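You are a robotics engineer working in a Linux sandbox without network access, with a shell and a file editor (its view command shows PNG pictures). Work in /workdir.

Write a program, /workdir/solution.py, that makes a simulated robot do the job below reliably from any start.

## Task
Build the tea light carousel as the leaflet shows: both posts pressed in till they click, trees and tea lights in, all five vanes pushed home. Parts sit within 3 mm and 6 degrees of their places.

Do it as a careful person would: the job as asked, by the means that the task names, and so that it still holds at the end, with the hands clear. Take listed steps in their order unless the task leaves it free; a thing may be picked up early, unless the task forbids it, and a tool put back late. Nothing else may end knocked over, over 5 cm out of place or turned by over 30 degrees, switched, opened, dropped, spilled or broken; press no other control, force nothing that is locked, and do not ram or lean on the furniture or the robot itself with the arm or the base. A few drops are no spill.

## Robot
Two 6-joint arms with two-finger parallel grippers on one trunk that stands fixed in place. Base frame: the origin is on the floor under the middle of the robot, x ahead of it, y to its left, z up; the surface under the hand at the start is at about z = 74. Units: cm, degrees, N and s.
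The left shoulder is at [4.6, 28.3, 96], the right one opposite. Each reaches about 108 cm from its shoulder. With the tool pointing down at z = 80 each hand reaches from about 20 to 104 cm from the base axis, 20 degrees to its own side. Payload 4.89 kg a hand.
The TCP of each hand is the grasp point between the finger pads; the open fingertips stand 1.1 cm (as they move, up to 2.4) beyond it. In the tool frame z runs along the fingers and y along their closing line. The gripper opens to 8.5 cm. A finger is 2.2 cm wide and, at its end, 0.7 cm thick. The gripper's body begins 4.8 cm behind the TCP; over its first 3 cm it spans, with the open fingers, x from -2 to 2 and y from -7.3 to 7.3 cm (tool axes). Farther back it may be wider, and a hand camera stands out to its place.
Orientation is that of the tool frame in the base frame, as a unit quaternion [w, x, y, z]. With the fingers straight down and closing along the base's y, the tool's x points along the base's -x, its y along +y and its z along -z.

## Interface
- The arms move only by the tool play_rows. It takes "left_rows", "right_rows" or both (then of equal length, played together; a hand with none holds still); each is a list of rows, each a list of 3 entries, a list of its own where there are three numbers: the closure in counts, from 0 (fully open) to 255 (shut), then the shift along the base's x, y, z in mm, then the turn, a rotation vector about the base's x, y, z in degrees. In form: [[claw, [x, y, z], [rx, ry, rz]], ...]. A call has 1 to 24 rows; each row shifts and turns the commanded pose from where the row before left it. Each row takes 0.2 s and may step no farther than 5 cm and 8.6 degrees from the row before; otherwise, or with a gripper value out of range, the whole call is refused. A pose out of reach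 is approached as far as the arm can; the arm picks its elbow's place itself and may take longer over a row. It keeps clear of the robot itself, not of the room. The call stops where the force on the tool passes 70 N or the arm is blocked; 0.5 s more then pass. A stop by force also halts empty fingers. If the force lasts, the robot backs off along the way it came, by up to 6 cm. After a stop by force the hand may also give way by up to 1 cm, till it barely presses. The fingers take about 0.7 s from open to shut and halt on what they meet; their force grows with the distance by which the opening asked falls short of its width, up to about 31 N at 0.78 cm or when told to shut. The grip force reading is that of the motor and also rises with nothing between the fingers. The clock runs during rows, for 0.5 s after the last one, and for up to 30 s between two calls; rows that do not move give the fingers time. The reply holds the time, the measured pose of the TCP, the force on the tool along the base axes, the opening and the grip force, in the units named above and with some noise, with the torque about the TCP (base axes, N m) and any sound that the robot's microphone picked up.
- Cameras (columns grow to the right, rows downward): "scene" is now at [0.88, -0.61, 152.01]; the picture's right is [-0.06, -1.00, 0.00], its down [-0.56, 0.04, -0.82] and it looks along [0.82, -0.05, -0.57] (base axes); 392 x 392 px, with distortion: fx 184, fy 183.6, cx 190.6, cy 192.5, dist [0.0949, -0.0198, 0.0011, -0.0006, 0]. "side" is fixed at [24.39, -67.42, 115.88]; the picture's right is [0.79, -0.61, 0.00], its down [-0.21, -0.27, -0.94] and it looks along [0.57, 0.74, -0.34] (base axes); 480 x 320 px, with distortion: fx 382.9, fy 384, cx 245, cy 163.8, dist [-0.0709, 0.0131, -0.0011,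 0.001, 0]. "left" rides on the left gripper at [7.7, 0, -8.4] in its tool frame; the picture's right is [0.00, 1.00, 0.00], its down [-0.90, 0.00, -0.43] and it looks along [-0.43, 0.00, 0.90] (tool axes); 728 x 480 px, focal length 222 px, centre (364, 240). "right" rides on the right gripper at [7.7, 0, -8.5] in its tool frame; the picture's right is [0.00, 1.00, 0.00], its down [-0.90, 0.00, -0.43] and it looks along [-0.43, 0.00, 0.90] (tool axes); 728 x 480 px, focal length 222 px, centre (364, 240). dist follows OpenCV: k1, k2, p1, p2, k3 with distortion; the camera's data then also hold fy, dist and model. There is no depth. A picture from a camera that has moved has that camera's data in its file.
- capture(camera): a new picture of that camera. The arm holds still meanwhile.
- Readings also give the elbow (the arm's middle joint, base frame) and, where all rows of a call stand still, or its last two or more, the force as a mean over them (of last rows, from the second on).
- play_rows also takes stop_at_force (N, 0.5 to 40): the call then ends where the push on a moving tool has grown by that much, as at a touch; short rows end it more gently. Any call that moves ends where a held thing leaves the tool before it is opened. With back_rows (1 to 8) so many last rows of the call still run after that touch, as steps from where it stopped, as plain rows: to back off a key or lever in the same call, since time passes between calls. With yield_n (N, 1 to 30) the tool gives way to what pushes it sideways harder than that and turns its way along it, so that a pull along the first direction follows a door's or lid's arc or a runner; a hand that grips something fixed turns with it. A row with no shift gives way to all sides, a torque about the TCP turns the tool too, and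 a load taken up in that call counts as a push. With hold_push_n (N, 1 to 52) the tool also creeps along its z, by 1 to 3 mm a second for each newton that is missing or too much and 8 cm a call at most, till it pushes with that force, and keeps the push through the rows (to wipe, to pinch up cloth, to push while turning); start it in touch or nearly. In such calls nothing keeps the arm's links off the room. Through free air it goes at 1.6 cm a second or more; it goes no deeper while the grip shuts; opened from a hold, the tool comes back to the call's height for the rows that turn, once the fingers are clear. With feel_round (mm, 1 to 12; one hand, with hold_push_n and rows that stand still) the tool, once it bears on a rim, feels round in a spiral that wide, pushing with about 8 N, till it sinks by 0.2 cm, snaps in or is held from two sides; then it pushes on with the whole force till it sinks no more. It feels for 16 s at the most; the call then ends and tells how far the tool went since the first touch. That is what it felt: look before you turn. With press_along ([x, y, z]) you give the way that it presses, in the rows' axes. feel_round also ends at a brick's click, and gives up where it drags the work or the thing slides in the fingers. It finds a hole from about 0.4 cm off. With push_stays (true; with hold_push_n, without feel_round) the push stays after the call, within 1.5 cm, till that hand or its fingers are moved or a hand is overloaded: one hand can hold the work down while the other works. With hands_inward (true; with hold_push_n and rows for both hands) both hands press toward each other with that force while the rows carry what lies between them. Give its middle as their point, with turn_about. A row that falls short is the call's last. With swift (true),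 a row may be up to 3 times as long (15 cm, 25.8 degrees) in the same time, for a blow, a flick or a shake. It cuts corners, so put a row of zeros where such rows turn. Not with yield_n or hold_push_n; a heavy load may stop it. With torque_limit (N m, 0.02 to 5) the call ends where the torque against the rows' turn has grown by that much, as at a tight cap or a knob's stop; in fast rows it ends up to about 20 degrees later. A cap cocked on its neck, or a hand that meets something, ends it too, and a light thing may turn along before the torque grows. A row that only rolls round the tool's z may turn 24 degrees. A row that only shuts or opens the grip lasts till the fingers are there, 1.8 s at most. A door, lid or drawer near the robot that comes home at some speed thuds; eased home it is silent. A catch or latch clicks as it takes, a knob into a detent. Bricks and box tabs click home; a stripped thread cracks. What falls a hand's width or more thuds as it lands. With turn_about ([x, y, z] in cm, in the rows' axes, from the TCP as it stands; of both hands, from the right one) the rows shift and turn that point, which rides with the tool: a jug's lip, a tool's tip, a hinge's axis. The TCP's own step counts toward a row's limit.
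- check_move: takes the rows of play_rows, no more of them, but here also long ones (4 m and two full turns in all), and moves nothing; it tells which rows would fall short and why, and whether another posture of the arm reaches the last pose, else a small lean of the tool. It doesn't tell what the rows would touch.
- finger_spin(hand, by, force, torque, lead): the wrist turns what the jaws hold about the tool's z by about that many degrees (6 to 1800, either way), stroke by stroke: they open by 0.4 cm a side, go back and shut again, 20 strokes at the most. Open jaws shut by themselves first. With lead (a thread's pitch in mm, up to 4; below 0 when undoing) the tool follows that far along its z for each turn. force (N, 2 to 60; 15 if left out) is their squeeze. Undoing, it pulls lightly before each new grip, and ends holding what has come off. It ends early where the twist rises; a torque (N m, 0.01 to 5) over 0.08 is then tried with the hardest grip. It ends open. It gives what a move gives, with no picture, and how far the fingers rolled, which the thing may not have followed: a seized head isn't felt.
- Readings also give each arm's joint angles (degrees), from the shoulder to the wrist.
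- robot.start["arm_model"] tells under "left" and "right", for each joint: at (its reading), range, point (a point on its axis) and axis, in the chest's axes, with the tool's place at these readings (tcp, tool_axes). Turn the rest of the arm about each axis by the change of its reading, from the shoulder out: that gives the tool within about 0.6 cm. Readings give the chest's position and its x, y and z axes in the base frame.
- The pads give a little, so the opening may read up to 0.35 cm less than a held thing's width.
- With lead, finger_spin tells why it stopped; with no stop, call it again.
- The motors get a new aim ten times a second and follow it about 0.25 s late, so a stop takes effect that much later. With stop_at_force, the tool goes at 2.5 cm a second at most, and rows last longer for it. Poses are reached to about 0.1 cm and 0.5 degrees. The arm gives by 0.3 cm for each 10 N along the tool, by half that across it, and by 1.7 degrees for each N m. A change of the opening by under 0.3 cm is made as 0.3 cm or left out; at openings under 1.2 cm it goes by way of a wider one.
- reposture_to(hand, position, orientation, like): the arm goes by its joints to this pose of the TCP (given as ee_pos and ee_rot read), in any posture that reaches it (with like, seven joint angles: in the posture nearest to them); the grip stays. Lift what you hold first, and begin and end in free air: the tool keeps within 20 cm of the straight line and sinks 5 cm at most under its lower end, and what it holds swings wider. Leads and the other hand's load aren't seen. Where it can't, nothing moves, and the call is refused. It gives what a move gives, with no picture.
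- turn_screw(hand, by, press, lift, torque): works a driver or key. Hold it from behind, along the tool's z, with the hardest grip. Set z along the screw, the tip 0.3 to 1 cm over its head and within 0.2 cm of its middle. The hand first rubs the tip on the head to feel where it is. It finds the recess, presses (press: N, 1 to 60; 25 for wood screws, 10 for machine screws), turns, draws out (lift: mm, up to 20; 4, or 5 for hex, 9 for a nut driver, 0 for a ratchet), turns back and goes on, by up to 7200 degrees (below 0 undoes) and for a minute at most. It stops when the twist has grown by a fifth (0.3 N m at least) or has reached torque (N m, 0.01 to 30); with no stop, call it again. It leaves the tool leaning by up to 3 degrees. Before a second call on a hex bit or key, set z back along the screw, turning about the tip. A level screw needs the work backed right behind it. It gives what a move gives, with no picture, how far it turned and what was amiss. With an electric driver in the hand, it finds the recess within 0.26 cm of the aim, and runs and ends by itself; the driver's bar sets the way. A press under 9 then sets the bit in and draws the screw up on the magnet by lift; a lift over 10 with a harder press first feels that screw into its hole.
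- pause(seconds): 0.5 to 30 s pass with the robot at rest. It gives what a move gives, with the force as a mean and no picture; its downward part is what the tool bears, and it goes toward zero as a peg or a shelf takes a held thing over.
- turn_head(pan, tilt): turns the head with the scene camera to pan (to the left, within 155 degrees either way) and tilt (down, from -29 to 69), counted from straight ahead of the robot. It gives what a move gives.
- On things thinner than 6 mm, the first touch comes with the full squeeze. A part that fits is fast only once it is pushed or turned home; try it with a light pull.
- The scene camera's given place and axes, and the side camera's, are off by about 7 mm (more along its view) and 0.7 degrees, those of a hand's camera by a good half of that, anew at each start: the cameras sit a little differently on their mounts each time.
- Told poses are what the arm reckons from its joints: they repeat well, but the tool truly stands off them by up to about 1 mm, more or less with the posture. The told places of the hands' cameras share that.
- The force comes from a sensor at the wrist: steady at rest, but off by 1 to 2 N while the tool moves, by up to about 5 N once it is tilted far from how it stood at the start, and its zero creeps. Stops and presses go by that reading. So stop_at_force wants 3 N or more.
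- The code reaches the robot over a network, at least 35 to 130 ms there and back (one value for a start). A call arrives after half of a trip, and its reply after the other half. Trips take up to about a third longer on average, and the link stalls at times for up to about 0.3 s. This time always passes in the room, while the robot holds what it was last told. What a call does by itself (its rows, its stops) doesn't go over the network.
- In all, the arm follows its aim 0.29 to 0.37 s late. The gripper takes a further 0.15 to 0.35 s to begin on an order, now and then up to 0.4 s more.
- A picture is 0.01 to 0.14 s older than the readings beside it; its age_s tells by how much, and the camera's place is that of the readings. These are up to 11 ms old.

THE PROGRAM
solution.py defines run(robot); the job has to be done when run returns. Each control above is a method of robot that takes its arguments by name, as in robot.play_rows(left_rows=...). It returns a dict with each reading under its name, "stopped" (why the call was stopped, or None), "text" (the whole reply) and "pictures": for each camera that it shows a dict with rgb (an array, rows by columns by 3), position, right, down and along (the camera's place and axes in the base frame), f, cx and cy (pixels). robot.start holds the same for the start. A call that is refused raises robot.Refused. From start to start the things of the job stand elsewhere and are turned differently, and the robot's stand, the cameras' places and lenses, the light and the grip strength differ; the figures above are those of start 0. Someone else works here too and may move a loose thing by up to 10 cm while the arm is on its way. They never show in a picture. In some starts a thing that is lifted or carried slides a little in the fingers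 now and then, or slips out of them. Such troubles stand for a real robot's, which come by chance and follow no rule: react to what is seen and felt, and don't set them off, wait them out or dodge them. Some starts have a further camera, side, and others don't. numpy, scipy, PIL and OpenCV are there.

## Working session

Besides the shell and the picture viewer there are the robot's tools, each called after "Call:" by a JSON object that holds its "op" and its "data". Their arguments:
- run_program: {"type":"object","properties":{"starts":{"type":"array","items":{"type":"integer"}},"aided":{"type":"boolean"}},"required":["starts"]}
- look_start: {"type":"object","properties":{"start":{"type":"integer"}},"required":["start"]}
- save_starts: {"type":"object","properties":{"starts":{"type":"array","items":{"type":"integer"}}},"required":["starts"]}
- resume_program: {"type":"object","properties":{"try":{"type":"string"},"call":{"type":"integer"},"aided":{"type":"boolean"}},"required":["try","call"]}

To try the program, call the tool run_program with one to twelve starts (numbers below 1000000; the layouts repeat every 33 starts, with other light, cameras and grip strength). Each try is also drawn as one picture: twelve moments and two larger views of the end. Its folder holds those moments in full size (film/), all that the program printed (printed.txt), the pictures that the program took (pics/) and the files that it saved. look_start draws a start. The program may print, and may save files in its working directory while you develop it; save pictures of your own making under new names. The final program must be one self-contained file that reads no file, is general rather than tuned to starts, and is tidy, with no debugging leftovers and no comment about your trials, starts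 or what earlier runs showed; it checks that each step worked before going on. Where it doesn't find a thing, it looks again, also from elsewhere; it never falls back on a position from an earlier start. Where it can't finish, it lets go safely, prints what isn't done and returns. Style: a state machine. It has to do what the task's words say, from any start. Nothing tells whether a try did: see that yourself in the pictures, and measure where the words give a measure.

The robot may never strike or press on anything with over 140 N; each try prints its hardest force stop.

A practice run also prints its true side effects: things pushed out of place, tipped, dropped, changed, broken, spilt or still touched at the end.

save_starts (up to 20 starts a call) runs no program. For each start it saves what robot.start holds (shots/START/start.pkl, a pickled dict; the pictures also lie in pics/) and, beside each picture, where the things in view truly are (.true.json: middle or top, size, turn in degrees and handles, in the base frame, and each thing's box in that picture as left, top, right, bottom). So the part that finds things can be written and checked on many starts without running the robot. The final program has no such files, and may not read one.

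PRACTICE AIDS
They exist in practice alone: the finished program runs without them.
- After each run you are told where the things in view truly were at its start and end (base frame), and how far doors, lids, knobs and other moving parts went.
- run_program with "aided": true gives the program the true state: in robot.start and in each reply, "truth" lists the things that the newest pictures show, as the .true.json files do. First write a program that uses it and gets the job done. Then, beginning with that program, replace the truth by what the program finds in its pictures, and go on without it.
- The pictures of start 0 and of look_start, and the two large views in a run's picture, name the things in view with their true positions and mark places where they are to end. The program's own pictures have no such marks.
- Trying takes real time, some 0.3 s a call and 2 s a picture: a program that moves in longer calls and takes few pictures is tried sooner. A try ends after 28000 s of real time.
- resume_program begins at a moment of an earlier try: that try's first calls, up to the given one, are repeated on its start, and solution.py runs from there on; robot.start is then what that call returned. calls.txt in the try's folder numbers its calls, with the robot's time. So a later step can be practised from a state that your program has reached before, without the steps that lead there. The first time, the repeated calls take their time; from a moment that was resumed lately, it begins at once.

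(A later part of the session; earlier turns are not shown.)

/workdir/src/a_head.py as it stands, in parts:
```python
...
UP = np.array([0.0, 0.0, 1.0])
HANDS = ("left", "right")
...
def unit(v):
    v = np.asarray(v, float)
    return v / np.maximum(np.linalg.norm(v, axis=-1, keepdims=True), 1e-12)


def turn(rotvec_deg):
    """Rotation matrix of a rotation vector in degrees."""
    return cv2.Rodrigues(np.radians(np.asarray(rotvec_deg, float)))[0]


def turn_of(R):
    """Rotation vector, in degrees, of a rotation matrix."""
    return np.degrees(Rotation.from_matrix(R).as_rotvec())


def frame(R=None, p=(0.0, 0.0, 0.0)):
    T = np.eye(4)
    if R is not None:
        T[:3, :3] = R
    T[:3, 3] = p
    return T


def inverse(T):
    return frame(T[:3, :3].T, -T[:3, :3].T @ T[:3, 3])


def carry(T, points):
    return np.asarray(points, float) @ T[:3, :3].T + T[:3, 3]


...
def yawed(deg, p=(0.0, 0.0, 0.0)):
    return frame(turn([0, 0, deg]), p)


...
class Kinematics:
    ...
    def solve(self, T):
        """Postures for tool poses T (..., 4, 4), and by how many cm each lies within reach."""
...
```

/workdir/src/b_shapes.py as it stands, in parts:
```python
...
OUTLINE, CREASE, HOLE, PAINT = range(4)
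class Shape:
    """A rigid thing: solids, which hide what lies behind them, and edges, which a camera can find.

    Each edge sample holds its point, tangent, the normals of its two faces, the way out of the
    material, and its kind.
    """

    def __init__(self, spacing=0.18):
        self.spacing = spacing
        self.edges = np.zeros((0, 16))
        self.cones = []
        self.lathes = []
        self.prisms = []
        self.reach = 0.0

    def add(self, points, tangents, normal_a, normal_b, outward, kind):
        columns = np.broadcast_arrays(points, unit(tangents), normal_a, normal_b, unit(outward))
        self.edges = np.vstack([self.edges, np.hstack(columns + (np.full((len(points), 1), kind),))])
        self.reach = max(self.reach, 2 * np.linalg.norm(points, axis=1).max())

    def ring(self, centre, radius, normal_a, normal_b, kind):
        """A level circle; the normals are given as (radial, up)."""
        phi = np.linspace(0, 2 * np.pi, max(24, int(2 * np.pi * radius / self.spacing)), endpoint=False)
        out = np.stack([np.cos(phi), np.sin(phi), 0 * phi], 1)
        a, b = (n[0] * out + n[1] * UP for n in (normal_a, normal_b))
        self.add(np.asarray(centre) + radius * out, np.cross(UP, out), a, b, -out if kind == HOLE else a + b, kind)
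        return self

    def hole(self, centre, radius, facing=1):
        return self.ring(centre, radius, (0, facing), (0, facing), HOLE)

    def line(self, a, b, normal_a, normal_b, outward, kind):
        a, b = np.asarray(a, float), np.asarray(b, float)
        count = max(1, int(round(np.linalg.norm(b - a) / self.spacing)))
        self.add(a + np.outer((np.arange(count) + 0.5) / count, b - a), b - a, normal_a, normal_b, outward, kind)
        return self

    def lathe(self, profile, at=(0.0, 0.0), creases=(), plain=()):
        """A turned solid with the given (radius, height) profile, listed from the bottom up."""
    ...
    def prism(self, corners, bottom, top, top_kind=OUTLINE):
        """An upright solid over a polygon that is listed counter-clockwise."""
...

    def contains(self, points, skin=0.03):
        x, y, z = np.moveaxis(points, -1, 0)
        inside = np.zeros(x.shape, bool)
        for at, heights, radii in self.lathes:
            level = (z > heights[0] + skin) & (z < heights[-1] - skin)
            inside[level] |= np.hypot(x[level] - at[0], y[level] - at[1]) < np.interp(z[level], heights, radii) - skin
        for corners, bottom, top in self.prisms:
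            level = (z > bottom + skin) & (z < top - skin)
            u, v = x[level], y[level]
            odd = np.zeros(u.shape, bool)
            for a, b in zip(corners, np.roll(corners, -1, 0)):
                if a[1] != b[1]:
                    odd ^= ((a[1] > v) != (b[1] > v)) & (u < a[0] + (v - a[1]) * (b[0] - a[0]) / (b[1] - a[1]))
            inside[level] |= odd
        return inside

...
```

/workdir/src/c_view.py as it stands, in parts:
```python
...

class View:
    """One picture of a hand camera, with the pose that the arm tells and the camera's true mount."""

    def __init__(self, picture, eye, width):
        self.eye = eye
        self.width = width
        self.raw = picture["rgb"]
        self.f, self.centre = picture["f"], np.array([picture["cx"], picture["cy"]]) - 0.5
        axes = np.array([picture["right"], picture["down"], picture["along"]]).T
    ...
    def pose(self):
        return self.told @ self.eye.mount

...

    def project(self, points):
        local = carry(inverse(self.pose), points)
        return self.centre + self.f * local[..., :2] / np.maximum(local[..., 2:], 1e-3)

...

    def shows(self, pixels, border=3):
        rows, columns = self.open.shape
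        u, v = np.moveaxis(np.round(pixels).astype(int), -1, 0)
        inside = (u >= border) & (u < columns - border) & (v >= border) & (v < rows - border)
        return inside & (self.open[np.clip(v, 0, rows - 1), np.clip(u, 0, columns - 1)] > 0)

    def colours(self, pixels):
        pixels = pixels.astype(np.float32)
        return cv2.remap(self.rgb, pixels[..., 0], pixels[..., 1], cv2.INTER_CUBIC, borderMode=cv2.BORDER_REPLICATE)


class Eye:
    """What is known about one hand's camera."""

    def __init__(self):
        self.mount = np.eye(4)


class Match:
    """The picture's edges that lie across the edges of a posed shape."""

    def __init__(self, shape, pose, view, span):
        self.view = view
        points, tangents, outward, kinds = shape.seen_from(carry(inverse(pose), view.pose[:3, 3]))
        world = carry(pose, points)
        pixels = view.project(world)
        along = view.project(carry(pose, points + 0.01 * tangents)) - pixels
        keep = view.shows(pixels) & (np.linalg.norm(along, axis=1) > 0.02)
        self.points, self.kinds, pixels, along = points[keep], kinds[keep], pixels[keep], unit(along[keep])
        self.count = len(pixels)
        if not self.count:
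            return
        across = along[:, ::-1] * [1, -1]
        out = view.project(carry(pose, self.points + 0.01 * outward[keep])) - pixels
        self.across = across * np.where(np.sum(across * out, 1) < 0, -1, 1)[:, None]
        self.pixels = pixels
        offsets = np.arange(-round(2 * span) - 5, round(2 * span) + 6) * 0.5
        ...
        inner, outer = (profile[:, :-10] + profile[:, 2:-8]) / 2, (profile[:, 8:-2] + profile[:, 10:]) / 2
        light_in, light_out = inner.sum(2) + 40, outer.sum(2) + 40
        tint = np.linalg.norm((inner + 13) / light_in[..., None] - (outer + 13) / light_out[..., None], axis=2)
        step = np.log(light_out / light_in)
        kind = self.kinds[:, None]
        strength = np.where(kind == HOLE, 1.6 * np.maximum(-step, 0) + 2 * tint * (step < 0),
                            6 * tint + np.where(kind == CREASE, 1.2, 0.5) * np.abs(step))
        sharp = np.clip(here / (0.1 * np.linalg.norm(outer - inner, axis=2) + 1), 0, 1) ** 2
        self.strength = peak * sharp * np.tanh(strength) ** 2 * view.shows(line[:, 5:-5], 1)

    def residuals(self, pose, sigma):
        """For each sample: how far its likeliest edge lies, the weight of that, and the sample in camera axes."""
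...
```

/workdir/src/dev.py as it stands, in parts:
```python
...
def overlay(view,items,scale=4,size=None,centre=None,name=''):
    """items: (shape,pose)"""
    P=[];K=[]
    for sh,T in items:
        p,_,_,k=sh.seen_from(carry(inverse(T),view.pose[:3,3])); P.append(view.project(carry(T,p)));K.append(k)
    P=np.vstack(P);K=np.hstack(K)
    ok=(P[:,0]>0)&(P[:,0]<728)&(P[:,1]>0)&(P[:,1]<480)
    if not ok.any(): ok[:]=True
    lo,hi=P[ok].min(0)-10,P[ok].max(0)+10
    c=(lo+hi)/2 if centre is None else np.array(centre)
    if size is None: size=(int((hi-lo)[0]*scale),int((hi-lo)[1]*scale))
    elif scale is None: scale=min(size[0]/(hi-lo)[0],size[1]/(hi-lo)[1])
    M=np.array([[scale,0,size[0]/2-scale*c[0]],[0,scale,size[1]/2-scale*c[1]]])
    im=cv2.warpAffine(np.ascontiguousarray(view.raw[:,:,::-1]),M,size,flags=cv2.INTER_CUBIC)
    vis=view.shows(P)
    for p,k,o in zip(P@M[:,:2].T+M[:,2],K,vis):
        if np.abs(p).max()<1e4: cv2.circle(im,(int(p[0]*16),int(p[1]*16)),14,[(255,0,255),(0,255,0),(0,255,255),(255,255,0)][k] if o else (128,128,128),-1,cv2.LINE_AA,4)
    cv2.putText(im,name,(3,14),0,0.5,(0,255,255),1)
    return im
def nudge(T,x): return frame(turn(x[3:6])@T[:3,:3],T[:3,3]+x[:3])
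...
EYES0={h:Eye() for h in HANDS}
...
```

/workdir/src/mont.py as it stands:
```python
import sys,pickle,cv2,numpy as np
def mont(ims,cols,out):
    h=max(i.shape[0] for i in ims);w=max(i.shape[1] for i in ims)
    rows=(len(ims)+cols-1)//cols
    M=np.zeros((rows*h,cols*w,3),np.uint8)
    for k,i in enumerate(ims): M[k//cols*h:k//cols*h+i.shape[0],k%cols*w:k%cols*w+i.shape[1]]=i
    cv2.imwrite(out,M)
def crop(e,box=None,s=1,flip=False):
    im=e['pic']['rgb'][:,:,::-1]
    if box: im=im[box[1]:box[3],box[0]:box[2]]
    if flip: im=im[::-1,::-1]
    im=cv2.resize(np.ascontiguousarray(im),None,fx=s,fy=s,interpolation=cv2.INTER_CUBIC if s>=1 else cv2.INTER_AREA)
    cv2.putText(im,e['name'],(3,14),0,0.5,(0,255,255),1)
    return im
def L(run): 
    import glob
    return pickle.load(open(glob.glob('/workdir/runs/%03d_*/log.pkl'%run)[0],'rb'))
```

View /workdir/v/a.png

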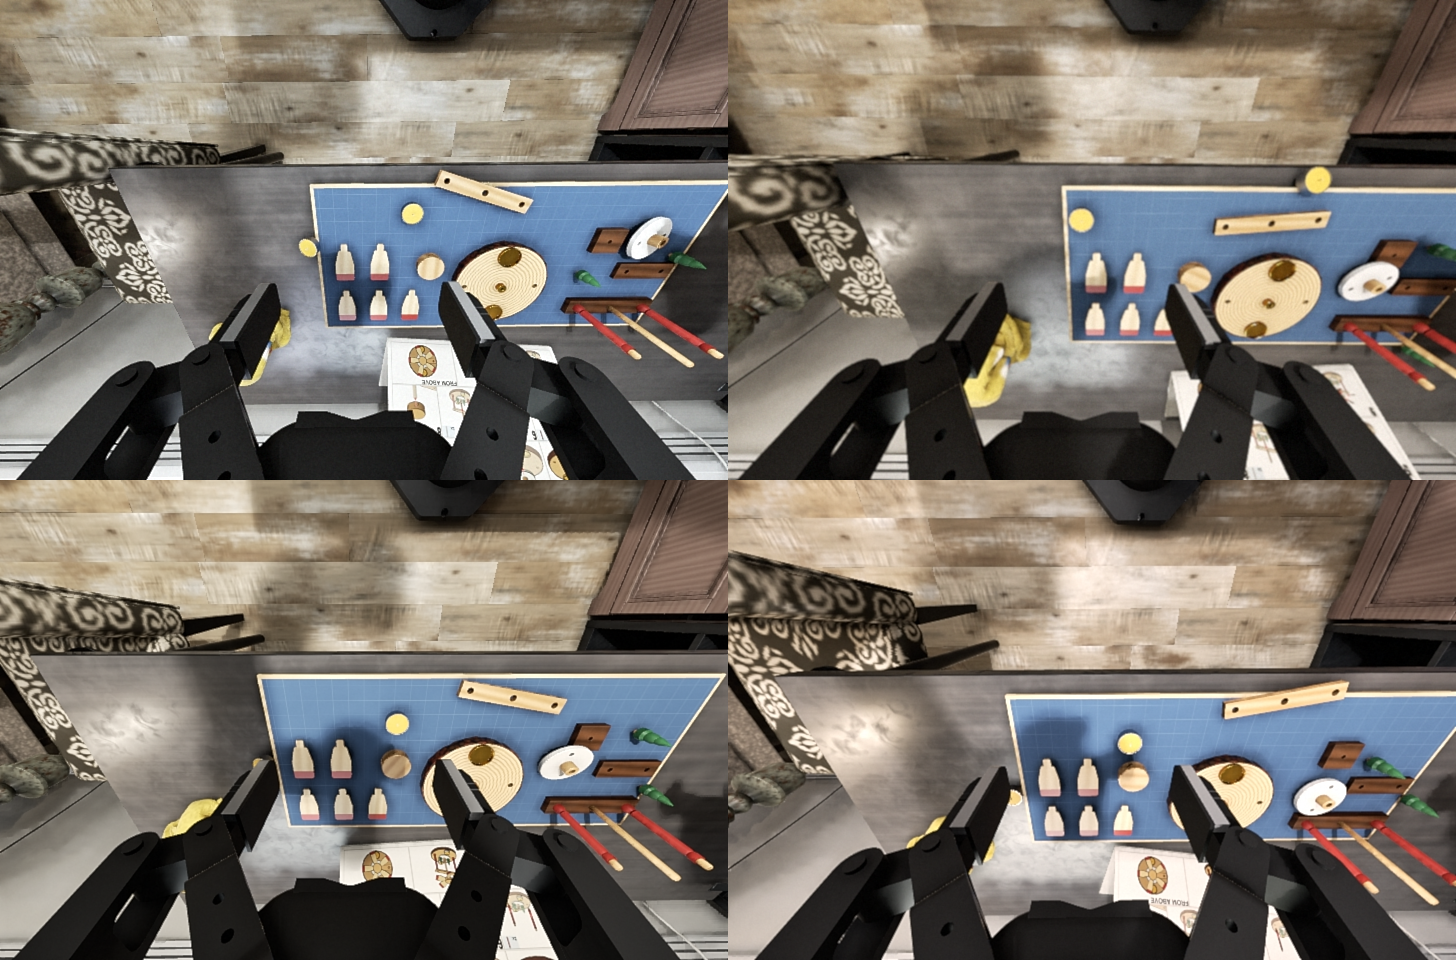

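```bash
cd /workdir; cat > src/t_cal2.py <<'EOF'
exec(open('/workdir/src/dev.py').read())
np.set_printoptions(suppress=True,linewidth=200)
l=L(6)
sh=Shape(0.08)
for y in(-7.2,7.2): sh.hole((0,y,0),.485)
sh.lathe([(.89,0),(.89,.98)],creases=(1,)); sh.hole((0,0,.98),.3)
NOM=frame(turn([0,-25.5,0])@turn([0,0,90]),[7.68,0,-8.39])
for h in HANDS:
  for ref in ('cam','ee','mix'):
    eye=Eye(); eye.mount=EYES0[h].mount.copy(); vs=[]
    for e in l:
        if not e['name'].startswith('cal'+h[0]): continue
        v=View(e['pic'],eye,8.5); r=e['read'];q=r[h+'_ee_rot']
        E=frame(Rotation.from_quat([*q[1:],q[0]]).as_matrix(),r[h+'_ee_pos'])
        if ref=='ee': v.told=E@NOM
        if ref=='mix': v.told=frame(v.told[:3,:3]@NOM[:3,:3].T,E[:3,3])@NOM
        vs.append(v)
    T=frame(None,[83.9,0,76.85])
    for sg in (3,2,1.5,1,1,1):
        J=[];R=[]
        for v in vs:
            m=Match(sh,T,v,2.5*sg); g,w,loc,sl=m.residuals(T,sg); w=np.sqrt(w)
            sw=sl@v.pose[:3,:3].T; rel=m.points@T[:3,:3].T
            J.append(w[:,None]*np.hstack([sw,np.cross(rel,sw)*np.pi/180,-sl,-np.cross(loc,sl)*np.pi/180])); R.append(w*g)
        J=np.vstack(J);R=np.hstack(R); x=np.linalg.lstsq(J,R,rcond=None)[0]
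        T=nudge(T,x[:6]); eye.mount=eye.mount@frame(turn(x[9:]),x[6:9])
    print(h,ref,'rms %.3f'%np.sqrt(np.mean((J@x-R)**2)),T[:3,3].round(3),turn_of(T[:3,:3]).round(2),eye.mount[:3,3].round(3),turn_of(eye.mount[:3,:3]).round(2))
EOF
python3 src/t_cal2.py
```

```text
left cam rms 0.348 [83.928  0.008 76.891] [ 0.24 -0.93  0.04] [-0.114  0.161 -0.945] [-0.09 -0.31 -0.22]
left ee rms 0.354 [83.92   0.03  76.925] [ 0.16 -0.77  0.11] [-0.185  0.134 -0.986] [-0.2  -0.12 -0.23]
left mix rms 0.355 [83.945  0.034 76.925] [ 0.21 -0.91  0.15] [-0.169  0.142 -0.977] [-0.18 -0.17 -0.27]
right cam rms 0.330 [83.85   0.099 76.767] [-0.03 -1.12  0.33] [ 0.261 -0.16   0.156] [-0.03  0.15  0.25]
right ee rms 0.313 [83.839  0.034 76.831] [-0.13 -0.93  0.47] [ 0.244 -0.154  0.074] [-0.1   0.23  0.1 ]
right mix rms 0.311 [83.862  0.046 76.846] [ 0.03 -1.08  0.28] [ 0.242 -0.096  0.081] [0.05 0.17 0.35]
```

```bash
cd /workdir; python3 - <<'EOF'
s=open('src/b_shapes.py').read()
s=s.replace('''        self.prisms = []
        self.reach = 0.0
''','''        self.prisms = []
        self.blocks = np.zeros((0, 7))
        self.reach = 0.0
''').replace('''    """A rigid thing: solids, which hide what lies behind them, and edges, which a camera can find.
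''','''    """A rigid thing: edges that a camera can find, solids that hide them, and blocks to keep clear of.
''').replace('''    def contains(self, points''','''    def block(self, bottom, top, radius=0.0, half=(0.0, 0.0), at=(0.0, 0.0)):
        """An upright box with rounded corners; with no half sizes, a cylinder."""
        self.blocks = np.vstack([self.blocks, [*at, (bottom + top) / 2, *half, (top - bottom) / 2, radius]])
        return self

    def distance(self, points):
        """Signed distance of points from the blocks."""
        gap = np.abs(points[..., None, :] - self.blocks[:, :3]) - self.blocks[:, 3:6]
        side = np.hypot(np.maximum(gap[..., 0], 0), np.maximum(gap[..., 1], 0)) - self.blocks[:, 6]
        side += np.minimum(np.maximum(gap[..., 0], gap[..., 1]), 0)
        outside = np.hypot(np.maximum(side, 0), np.maximum(gap[..., 2], 0))
        return (outside + np.minimum(np.maximum(side, gap[..., 2]), 0)).min(-1)

    def balls(self):
        """Balls (x, y, z, radius) that together stand for the blocks."""
        balls = []
        for x, y, z, hx, hy, hz, radius in self.blocks:
            r = min(max(radius, min(hx, hy)), hz, 1.0)
            spans = [np.linspace(-h, h, 1 + int(np.ceil(2 * h / 0.9))) for h in np.maximum([hx + radius - r, hy + radius - r, hz - r], 0)]
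            if radius > r:
                phi = np.linspace(0, 2 * np.pi, int(6 * radius) + 4, endpoint=False)
                spots = [(k * (radius - r) * np.cos(a), k * (radius - r) * np.sin(a)) for a in phi for k in (1, 0.5)[:1 + (radius > 2.2)]]
            else:
                spots = [(a, b) for a in spans[0] for b in spans[1]]
            balls += [(x + a, y + b, z + c, r) for a, b in spots for c in spans[2]]
        return np.array(balls)

    def contains(self, points''')
s+='''
# Sizes of the kit, in cm. A part's origin lies on its axis, at its lowest point unless noted.
MAT_RISE = 0.87            # the board's mat above the table
BASE_RISE = 2.0            # the base's top above the mat
POST_SPAN, CUP_SPAN, TREE_SPAN = 7.2, 6.9, 2.9
BEARING_TOP = 1.0
PIN, DISC, BOSS = 0.9, 0.77, 2.27
TREE_PEG, POST_PEG, POST_SHOULDER = 0.7, 1.2, 12.2
HUB_RADIUS, HUB_HEIGHT, SLOT_HEIGHT, SLOT_SLANT = 2.6, 2.0, 1.0, 30.0
TAB = 1.45


def base_shape():
    """Origin in the middle of the top face; x runs through the cups and y through the post holes."""
    shape = Shape(0.08).lathe([(0.89, 0), (0.89, BEARING_TOP)], creases=(1,)).hole((0, 0, BEARING_TOP), 0.3)
    shape.block(-BASE_RISE, 0, 9.3).block(0, BEARING_TOP, 0.9)
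    for sign in (-1, 1):
        shape.spacing = 0.08
        shape.hole((0, sign * POST_SPAN, 0), 0.485)
        shape.spacing = 0.4
        shape.lathe([(2.09, 0), (2.09, 0.4)], at=(sign * CUP_SPAN, 0)).block(0, 0.4, 2.1, at=(sign * CUP_SPAN, 0))
    return shape


def turntable_shape():
    """Origin in the middle of the disc's underside; x runs through the trees' holes."""
    shape = Shape(0.2).lathe([(0.25, -PIN), (0.25, 0), (4.19, 0), (4.19, DISC - 0.06), (4.13, DISC)], plain=(0,))
    shape.spacing = 0.1
    shape.lathe([(1.075, DISC), (1.075, BOSS)], creases=(0, 1)).hole((0, 0, BOSS), 0.5)
    shape.hole((TREE_SPAN, 0, DISC), 0.385).hole((-TREE_SPAN, 0, DISC), 0.385)
    return shape.block(-PIN, 0, 0.25).block(0, DISC, 4.2).block(DISC, BOSS, 1.08)


def tree_shape():
    shape = Shape(0.1).lathe([(0.35, 0), (0.35, TREE_PEG), (1.08, TREE_PEG), (1.08, 1.63), (0.82, 1.92), (0.95, 2.07),
                              (0.78, 3.0), (0.62, 3.25), (0.67, 3.4), (0.56, 3.95), (0.03, 5.19)])
    return shape.block(0, TREE_PEG, 0.35).block(TREE_PEG, 2.4, 1.08).block(2.4, 4.0, 0.85).block(4.0, 5.2, 0.5)


def light_shape():
    """The cup mirrors its surroundings, so only its rim and the wax are looked for."""
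    shape = Shape(0.12).ring((0, 0, 1.6), 1.9, (0, 1), (0, 1), PAINT)
    return shape.block(0, 1.6, 1.9).block(1.6, 2.2, 0.1)


def post_shape():
    shape = Shape(0.15).lathe([(0.35, 0), (0.45, 0.12), (0.45, POST_PEG), (0.87, POST_PEG), (0.87, 2.05), (0.6, 2.5),
                               (0.69, 2.8), (0.69, 11.2), (0.6, 11.4), (0.78, 11.9), (0.78, POST_SHOULDER),
                               (0.47, POST_SHOULDER), (0.47, 13.1), (0.3, 13.4)])
    return shape.block(0, 13.4, 0.47).block(POST_PEG, 2.4, 0.88).block(2.4, POST_SHOULDER, 0.76)


def bridge_shape():
    """x runs along the bar."""
    shape = Shape(0.2).prism([(-8.7, -1.3), (8.7, -1.3), (8.7, 1.3), (-8.7, 1.3)], 0, 1.0)
    shape.spacing = 0.08
    for x, radius in ((-POST_SPAN, 0.5), (0, 0.58), (POST_SPAN, 0.5)):
        shape.hole((x, 0, 1.0), radius)
    return shape.block(0, 1.0, half=(8.7, 1.3))


def spindle_shape():
    return Shape(0.15).lathe([(0.38, 0), (0.48, 0.12), (0.48, 14.88), (0.38, 15.0)]).block(0, 15.0, 0.5)


def slot_frame(index):
    """A slot's mouth in the hub's frame: x points outward and z is the normal of the vane that it takes."""
    return yawed(72 * index) @ frame(turn([SLOT_SLANT, 0, 0]), (HUB_RADIUS, 0, SLOT_HEIGHT))


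def hub_shape(slots=True):
    r, h = HUB_RADIUS, HUB_HEIGHT
    shape = Shape(0.16).lathe([(r - 0.09, 0), (r, 0.09), (r, h - 0.09), (r - 0.09, h)]).block(0, h, r)
    corners = np.array([(-0.62, -0.16), (0.62, -0.16), (0.62, 0.16), (-0.62, 0.16)])
    for index in range(5 * slots):
        slot = slot_frame(index)
        for a, b in zip(corners, np.roll(corners, -1, 0)):
            count = int(np.linalg.norm(b - a) / 0.07)
            flat = a + np.outer((np.arange(count) + 0.5) / count, b - a)
            points = carry(slot, np.column_stack([0 * flat[:, 0], flat]))
            points -= np.outer(r - np.sqrt(2 * r * r - np.sum(points[:, :2] ** 2, 1)), slot[:3, 0])
            normal = unit(points * [1, 1, 0])
            inward = slot[:3, :3] @ [0, a[1] - b[1], b[0] - a[0]]
            shape.add(points, np.gradient(points, axis=0), normal, normal, inward, HOLE)
    return shape


def vane_shape():
    """Origin in the middle of the tab's end; x runs along the blade."""
    half = [(0, 0.45), (0.2, 0.6), (TAB, 0.6), (TAB, 0.92), (TAB + 0.25, 1.17), (4.42, 1.78), (7.9, 1.73), (8.15, 1.53)]
    shape = Shape(0.12).prism([(x, -y) for x, y in half] + half[::-1], -0.15, 0.15)
    shape.line((6.55, -1.5, 0.15), (6.55, 1.5, 0.15), UP, UP, (1, 0, 0), PAINT)
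    shape.block(-0.15, 0.15, half=(0.75, 0.6), at=(0.75, 0)).block(-0.15, 0.15, half=(0.75, 1.4), at=(2.2, 0))
    return shape.block(-0.15, 0.15, half=(2.6, 1.78), at=(5.55, 0))


SHAPES = {"base": base_shape(), "turntable": turntable_shape(), "tree": tree_shape(), "light": light_shape(),
          "post": post_shape(), "bridge": bridge_shape(), "spindle": spindle_shape(), "hub": hub_shape(),
          "vane": vane_shape()}


# --------------------------------------------------------------------------- the gripper

PAD_HALF = 1.1


def fingertip(width):
    """How far the fingertips stand beyond the TCP."""
    return np.sqrt(5.75 ** 2 - (width / 2 - 0.57) ** 2) - 3.32


def gripper_bars(width):
    """One half of the gripper as bars: two (y, z) ends, half the width along x and half the thickness."""
    y, tip = width / 2, fingertip(width)
    knuckle = (5.4 + 0.1 * width, -6.1 - 0.3 * width)
    return [((y + 0.37, tip), (y + 0.37, tip - 3.8), PAD_HALF, 0.37),
            ((y + 0.55, tip - 1.0), (y + 1.15, tip - 4.6), 1.0, 0.45),
            ((y + 0.3, tip - 4.5), (y + 3.1, tip - 5.2), 1.0, 0.65),
            ((y + 0.9, tip - 3.9), (1.32, -7.75), 1.9, 0.65),
            ((y + 2.4, tip - 4.5), knuckle, 1.4, 0.75),
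            ((1.3, -4.8), (1.3, -9.0), 1.9, 1.3)]


def gripper_balls(width):
    """Balls (x, y, z, radius) in the tool frame that stand for the hand with its camera."""
    balls = []
    for a, b, half, thick in gripper_bars(width):
        a, b = np.array(a), np.array(b)
        a = a + unit(b - a) * min(thick, 0.6) * 0.75
        for s in np.linspace(0, 1, 1 + int(np.linalg.norm(b - a) / (1.9 * thick))):
            y, z = a + s * (b - a)
            for x in np.linspace(-1, 1, 2 + (half > 2.2 * thick)) * (half - 0.8 * thick):
                balls += [(x, y, z, thick), (x, -y, z, thick)]
    balls += [(0, 0, z, 4.0) for z in (-11.0, -13.5, -16.0, -18.5)] + [(0, 0, -21.0, 4.3), (0, 0, -24.5, 5.2)]
    balls += [(0, y, -8.6, 2.0) for y in (-3.8, 3.8)] + [(5.4, 0, -11.0, 1.4), (-4.0, 0, -11.5, 1.2)]
    balls += [(8.25 + 0.9 * x, y, -9.55 + 0.43 * x, 1.55) for x in (-1.0, 1.0) for y in (-1.0, 1.0)]
    return np.array(balls)


def behind_gripper(eye, points, width, margin=0.12):
    """Which points the gripper hides from eye, all in the tool frame."""
    hidden = np.zeros(len(points), bool)
    for a, b, half, thick in gripper_bars(width):
        for side in (-1, 1):
            a3, b3 = np.array([0, side * a[0], a[1]]), np.array([0, side * b[0], b[1]])
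            along = unit(b3 - a3)
            axes = np.array([[1, 0, 0], np.cross(along, [1, 0, 0]), along])
            size = np.array([half, thick, np.linalg.norm(b3 - a3) / 2]) + margin
            start, way = axes @ (eye - (a3 + b3) / 2), (points - eye) @ axes.T + 1e-9
            enter, leave = (-np.sign(way) * size - start) / way, (np.sign(way) * size - start) / way
            hidden |= enter.max(1) < np.minimum(leave.min(1), 1)
    return hidden

'''
open('src/b_shapes.py','w').write(s)
s=open('src/c_view.py').read()
a=s.index('class View'); b=s.index('    def project')
s=s[:a]+'''class Eye:
    """What is known about one hand's camera: its pose in the tool frame and its colour cast."""

    def __init__(self, mount):
        self.mount = mount
        self.gains = np.ones(3, np.float32)


class View:
    """One picture of a hand camera."""

    def __init__(self, picture, eye, tool, width):
        self.eye, self.tool, self.width = eye, tool, width
        self.raw = picture["rgb"]
        self.f, self.centre = picture["f"], np.array([picture["cx"], picture["cy"]]) - 0.5
        self.rgb = self.raw.astype(np.float32)

    @property
    def pose(self):
        return self.tool @ self.eye.mount

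'''+s[b:]
a=s.index('    def shows'); b=s.index('    def colours')
s=s[:a]+'''    def frames(self, pixels, border=3):
        size = np.array(self.raw.shape[1::-1])
        return np.all((pixels >= border) & (pixels < size - border), -1)

    def shows(self, points):
        """Which points lie in the picture and are not behind the fingers."""
        hidden = behind_gripper(self.eye.mount[:3, 3], carry(inverse(self.tool), points), self.width)
        return self.frames(self.project(points)) & ~hidden

'''+s[b:]
a=s.index('class Eye:',s.index('def colours')); b=s.index('class Match')
s=s[:a]+s[b:]
s=s.replace("keep = view.shows(pixels) &","keep = view.shows(world) &").replace("view.shows(line[:, 5:-5], 1)","view.frames(line[:, 5:-5], 1)")
s=s.replace('''    def __init__(self, shape, pose, view, span):''','''    def __init__(self, shape, pose, view, span, others=()):''')
s=s.replace('''        self.points, self.kinds, pixels''','''        for other in others:
            keep[keep] = ~other.hides(view.pose[:3, 3], world[keep])
        self.points, self.kinds, pixels''')
s+='''
class Thing:
    """A shape at a pose."""

    def __init__(self, kind, pose, shape=None):
        self.kind, self.pose = kind, pose
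        self.shape = shape or SHAPES[kind]
        self.placed = False
        low = (self.shape.blocks[:, :3] - self.shape.blocks[:, 3:6] - self.shape.blocks[:, 6:] * [1, 1, 0]).min(0)
        high = (self.shape.blocks[:, :3] + self.shape.blocks[:, 3:6] + self.shape.blocks[:, 6:] * [1, 1, 0]).max(0)
        self.centre, self.half = (low + high) / 2, (high - low) / 2

    @property
    def middle(self):
        return carry(self.pose, self.centre)

    def clearance(self, points, radii=0.0, cap=4.0):
        """Distance of balls from this thing, up to cap."""
        local = carry(inverse(self.pose), points)
        radii = np.broadcast_to(radii, local.shape[:-1])
        near = (np.abs(local - self.centre) - self.half).max(-1) < cap + radii
        gaps = np.full(near.shape, cap)
        gaps[near] = np.minimum(self.shape.distance(local[near]) - radii[near], cap)
        return gaps

    def hides(self, eye, points):
        """Which points this thing hides from eye."""
        sight = unit(eye - points)
        radius = np.linalg.norm(self.half)
        depth = np.sum((self.middle - points) * sight, 1)
        hidden = (np.linalg.norm(self.middle - points - depth[:, None] * sight, axis=1) < radius) & (depth > -radius)
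        steps = np.maximum(depth[hidden, None] + np.arange(-radius, radius, 0.2), 0.15)
        rays = points[hidden, None] + steps[..., None] * sight[hidden, None]
        hidden[hidden] = (self.clearance(rays, cap=0.2) < 0.02).any(1)
        return hidden


FINE = (2.0, 1.3, 0.9, 0.7)
WIDE = (6.0, 4.0, 3.0) + FINE
PIXEL_NOISE = 1.5


def nudged(pose, step):
    """The pose shifted by step[:3] and turned about its origin by step[3:]."""
    return frame(turn(step[3:6]) @ pose[:3, :3], pose[:3, 3] + step[:3])


def leeway(shift, tilt, spin=None, axes=None):
    """How far a pose may be off, in cm and degrees along the given axes, as an information matrix."""
    sigmas = np.concatenate([np.broadcast_to(shift, 3), np.broadcast_to(tilt, 2), [np.max(tilt) if spin is None else spin]])
    both = np.kron(np.eye(2), np.eye(3) if axes is None else axes[:3, :3])
    return both @ np.diag(sigmas ** -2.0) @ both.T


def equations(match, pose, sigma):
    """Weighted pixel gaps, and their slopes by the pose and by the camera's mount."""
    gaps, weights, local, slope = match.residuals(pose, sigma)
    root = np.sqrt(weights) / max(PIXEL_NOISE, sigma)
    world = slope @ match.view.pose[:3, :3].T
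    by_pose = np.hstack([world, np.radians(np.cross(match.points @ pose[:3, :3].T, world))])
    by_mount = -np.hstack([slope, np.radians(np.cross(local, slope))])
    return gaps * root, by_pose * root[:, None], by_mount * root[:, None]


def fit(shape, guess, views, prior, sigmas=FINE, others=(), start=None):
    """The pose near guess at which the shape's edges best meet those in the views, and the share that does."""
    pose = guess if start is None else start
    for sigma in sigmas:
        matches = [m for m in (Match(shape, pose, view, 2.5 * sigma + 1, others) for view in views) if m.count]
        if not matches:
            return pose, 0.0
        for _ in range(3):
            off = np.concatenate([guess[:3, 3] - pose[:3, 3], turn_of(guess[:3, :3] @ pose[:3, :3].T)])
            normal, pull = prior.copy(), prior @ off
            for match in matches:
                gaps, slopes, _ = equations(match, pose, sigma)
                normal += slopes.T @ slopes
                pull += slopes.T @ gaps
            pose = nudged(pose, np.linalg.solve(normal, pull))
    weights = np.concatenate([match.residuals(pose, 0.7)[1] for match in matches])
    return pose, float(weights.sum() / max(len(weights), 25))


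def calibrate(eye, things, views):
    """Finds the camera's mount, together with the poses of level things, from views with different turns."""
    first, guesses = eye.mount.copy(), [thing.pose for thing in things]
    size = 6 * (len(things) + 1)
    for sigma in (7.0, 5.0, 4.0, 3.0, 2.0, 1.5, 1.0, 0.8):
        matches = [(i, Match(thing.shape, thing.pose, view, 2.5 * sigma + 1)) for i, thing in enumerate(things) for view in views]
        for _ in range(3):
            normal, pull = np.zeros((size, size)), np.zeros(size)
            back = inverse(eye.mount) @ first
            offs = [np.concatenate([back[:3, 3], turn_of(back[:3, :3])])]
            offs += [np.concatenate([g[:3, 3] - t.pose[:3, 3], turn_of(g[:3, :3] @ t.pose[:3, :3].T)]) for g, t in zip(guesses, things)]
            for k, off in enumerate(offs):
                prior = leeway(1.0, 0.03, 3.0) if k else leeway(0.6, 0.6)
                normal[6 * k:6 * k + 6, 6 * k:6 * k + 6] = prior
                pull[6 * k:6 * k + 6] = prior @ off
            for i, match in matches:
                if match.count:
                    gaps, by_pose, by_mount = equations(match, things[i].pose, sigma)
                    slopes = np.zeros((len(gaps), size))
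                    slopes[:, :6], slopes[:, 6 * i + 6:6 * i + 12] = by_mount, by_pose
                    normal += slopes.T @ slopes
                    pull += slopes.T @ gaps
            step = np.linalg.solve(normal, pull).reshape(-1, 6)
            eye.mount = eye.mount @ frame(turn(step[0, 3:]), step[0, :3])
            for thing, change in zip(things, step[1:]):
                thing.pose = nudged(thing.pose, change)
    return min(np.mean(match.residuals(things[0].pose, 0.7)[1]) if match.count else 0.0 for i, match in matches if i == 0)

'''
open('src/c_view.py','w').write(s)
s=open('src/dev.py').read()
s=s[:s.index('EYES0=')]
s=s.replace("vis=view.shows(P)","vis=view.shows(np.vstack(W))").replace("P=[];K=[]","P=[];K=[];W=[]").replace(";K.append(k)",";K.append(k);W.append(carry(T,p))")
s+='''
np.set_printoptions(suppress=True,linewidth=200)
NOM=frame(turn([0,-25.5,0])@turn([0,0,90]),[7.68,0,-8.39])
EYES0={h:Eye(NOM@frame(turn(m[3:]),m[:3])) for h,m in (('left',[-0.185,0.134,-0.986,-0.2,-0.12,-0.23]),('right',[0.244,-0.154,0.074,-0.1,0.23,0.1]))}
def tool_of(r,h):
    q=r[h+'_ee_rot']; return frame(Rotation.from_quat([*q[1:],q[0]]).as_matrix(),r[h+'_ee_pos'])
def views0(*runs,eyes=EYES0): return {e['name']:View(e['pic'],eyes[e['hand']],tool_of(e['read'],e['hand']),e['read'][e['hand']+'_width']) for r in runs for e in L(r)}
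'''
open('src/dev.py','w').write(s)
EOF
cat > src/t1.py <<'EOF'
exec(open('/workdir/src/dev.py').read())
V=views0(5,6); l={e['name']:e for e in L(6)}
for h in HANDS:
  for sel in ([0,1,2,3,4,5,6,8,9,10,11,13],[0,2,5,6,10],[0,2,3,6,10,11]):
    eye=Eye(NOM.copy()); vs=[v for n,v in views0(6,eyes={'left':eye,'right':eye}).items() if n in ['cal%s%d'%(h[0],i) for i in sel]]
    b=Thing('base',frame(None,[84.2,0.3,76.9])); t=time.time(); q=calibrate(eye,[b],vs); M=inverse(NOM)@eye.mount
    print(h,len(vs),'%.2f'%q,b.pose[:3,3].round(3),turn_of(b.pose[:3,:3]).round(2),M[:3,3].round(3),turn_of(M[:3,:3]).round(2),'%.1fs'%(time.time()-t))
    if len(vs)==12: EYES0[h].mount=eye.mount
ims=[]
for n in ('claw0','claw180','claw255'):
    v=V[n]; im=(255*(v.raw[:,:,::-1]/255.)**0.5).astype(np.uint8).copy(); g=np.stack(np.meshgrid(np.arange(728),np.arange(480)),-1).reshape(-1,2)
    P=v.pose[:3,3]+30*v.rays(g); hid=behind_gripper(v.eye.mount[:3,3],carry(inverse(v.tool),P),v.width,0).reshape(480,728).astype(np.uint8)
    cv2.drawContours(im,cv2.findContours(hid,cv2.RETR_LIST,cv2.CHAIN_APPROX_NONE)[0],-1,(0,0,255),1); ims.append(cv2.resize(im[250:480,200:540],None,fx=1.55,fy=1.55))
for n in ('grip0','gripc255','grip1'):
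    v=V[n]; r=l[n]['read']; im=cv2.resize((255*(v.raw[:,:,::-1]/255.)**0.5).astype(np.uint8),None,fx=2,fy=2); B=gripper_balls(r['left_width']); W=carry(tool_of(r,'left'),B[:,:3])
    m=np.zeros(im.shape[:2],np.uint8)
    for p,rad,z in zip(v.project(W),B[:,3],carry(inverse(v.pose),W)[:,2]): cv2.circle(m,(int(p[0]*2),int(p[1]*2)),int(2*v.f*rad/z),1,-1)
    cv2.drawContours(im,cv2.findContours(m,cv2.RETR_LIST,cv2.CHAIN_APPROX_NONE)[0],-1,(0,0,255),1); ims.append(im[200:570,480:1000])
print(len(B),{k:len(s.balls()) for k,s in SHAPES.items()})
mont(ims,3,'v/a.png')
EOF
python3 src/t1.py
```

```text
left 12 0.79 [83.913  0.033 76.92 ] [ 0.   -0.02  0.14] [-0.186  0.146 -0.965] [-0.16 -0.07 -0.37] 1.0s
left 5 0.83 [83.919  0.022 76.9  ] [-0.   -0.01 -0.04] [-0.153  0.109 -0.945] [-0.21 -0.22 -0.29] 0.3s
left 6 0.83 [83.924  0.026 76.904] [ 0.   -0.01  0.05] [-0.157  0.121 -0.929] [-0.15 -0.2  -0.3 ] 0.3s
right 12 0.83 [83.83   0.035 76.823] [-0.   -0.02  0.43] [ 0.241 -0.134  0.092] [-0.03  0.2   0.23] 0.7s
right 5 0.84 [83.83   0.032 76.831] [-0.   -0.01  0.43] [ 0.231 -0.128  0.094] [-0.02  0.25  0.26] 0.3s
right 6 0.84 [83.836  0.033 76.816] [-0.   -0.01  0.46] [ 0.209 -0.137  0.098] [-0.04  0.3   0.27] 0.3s
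136 {'base': 159, 'turntable': 70, 'tree': 22, 'light': 17, 'post': 35, 'bridge': 60, 'spindle': 17, 'hub': 38, 'vane': 53}
```

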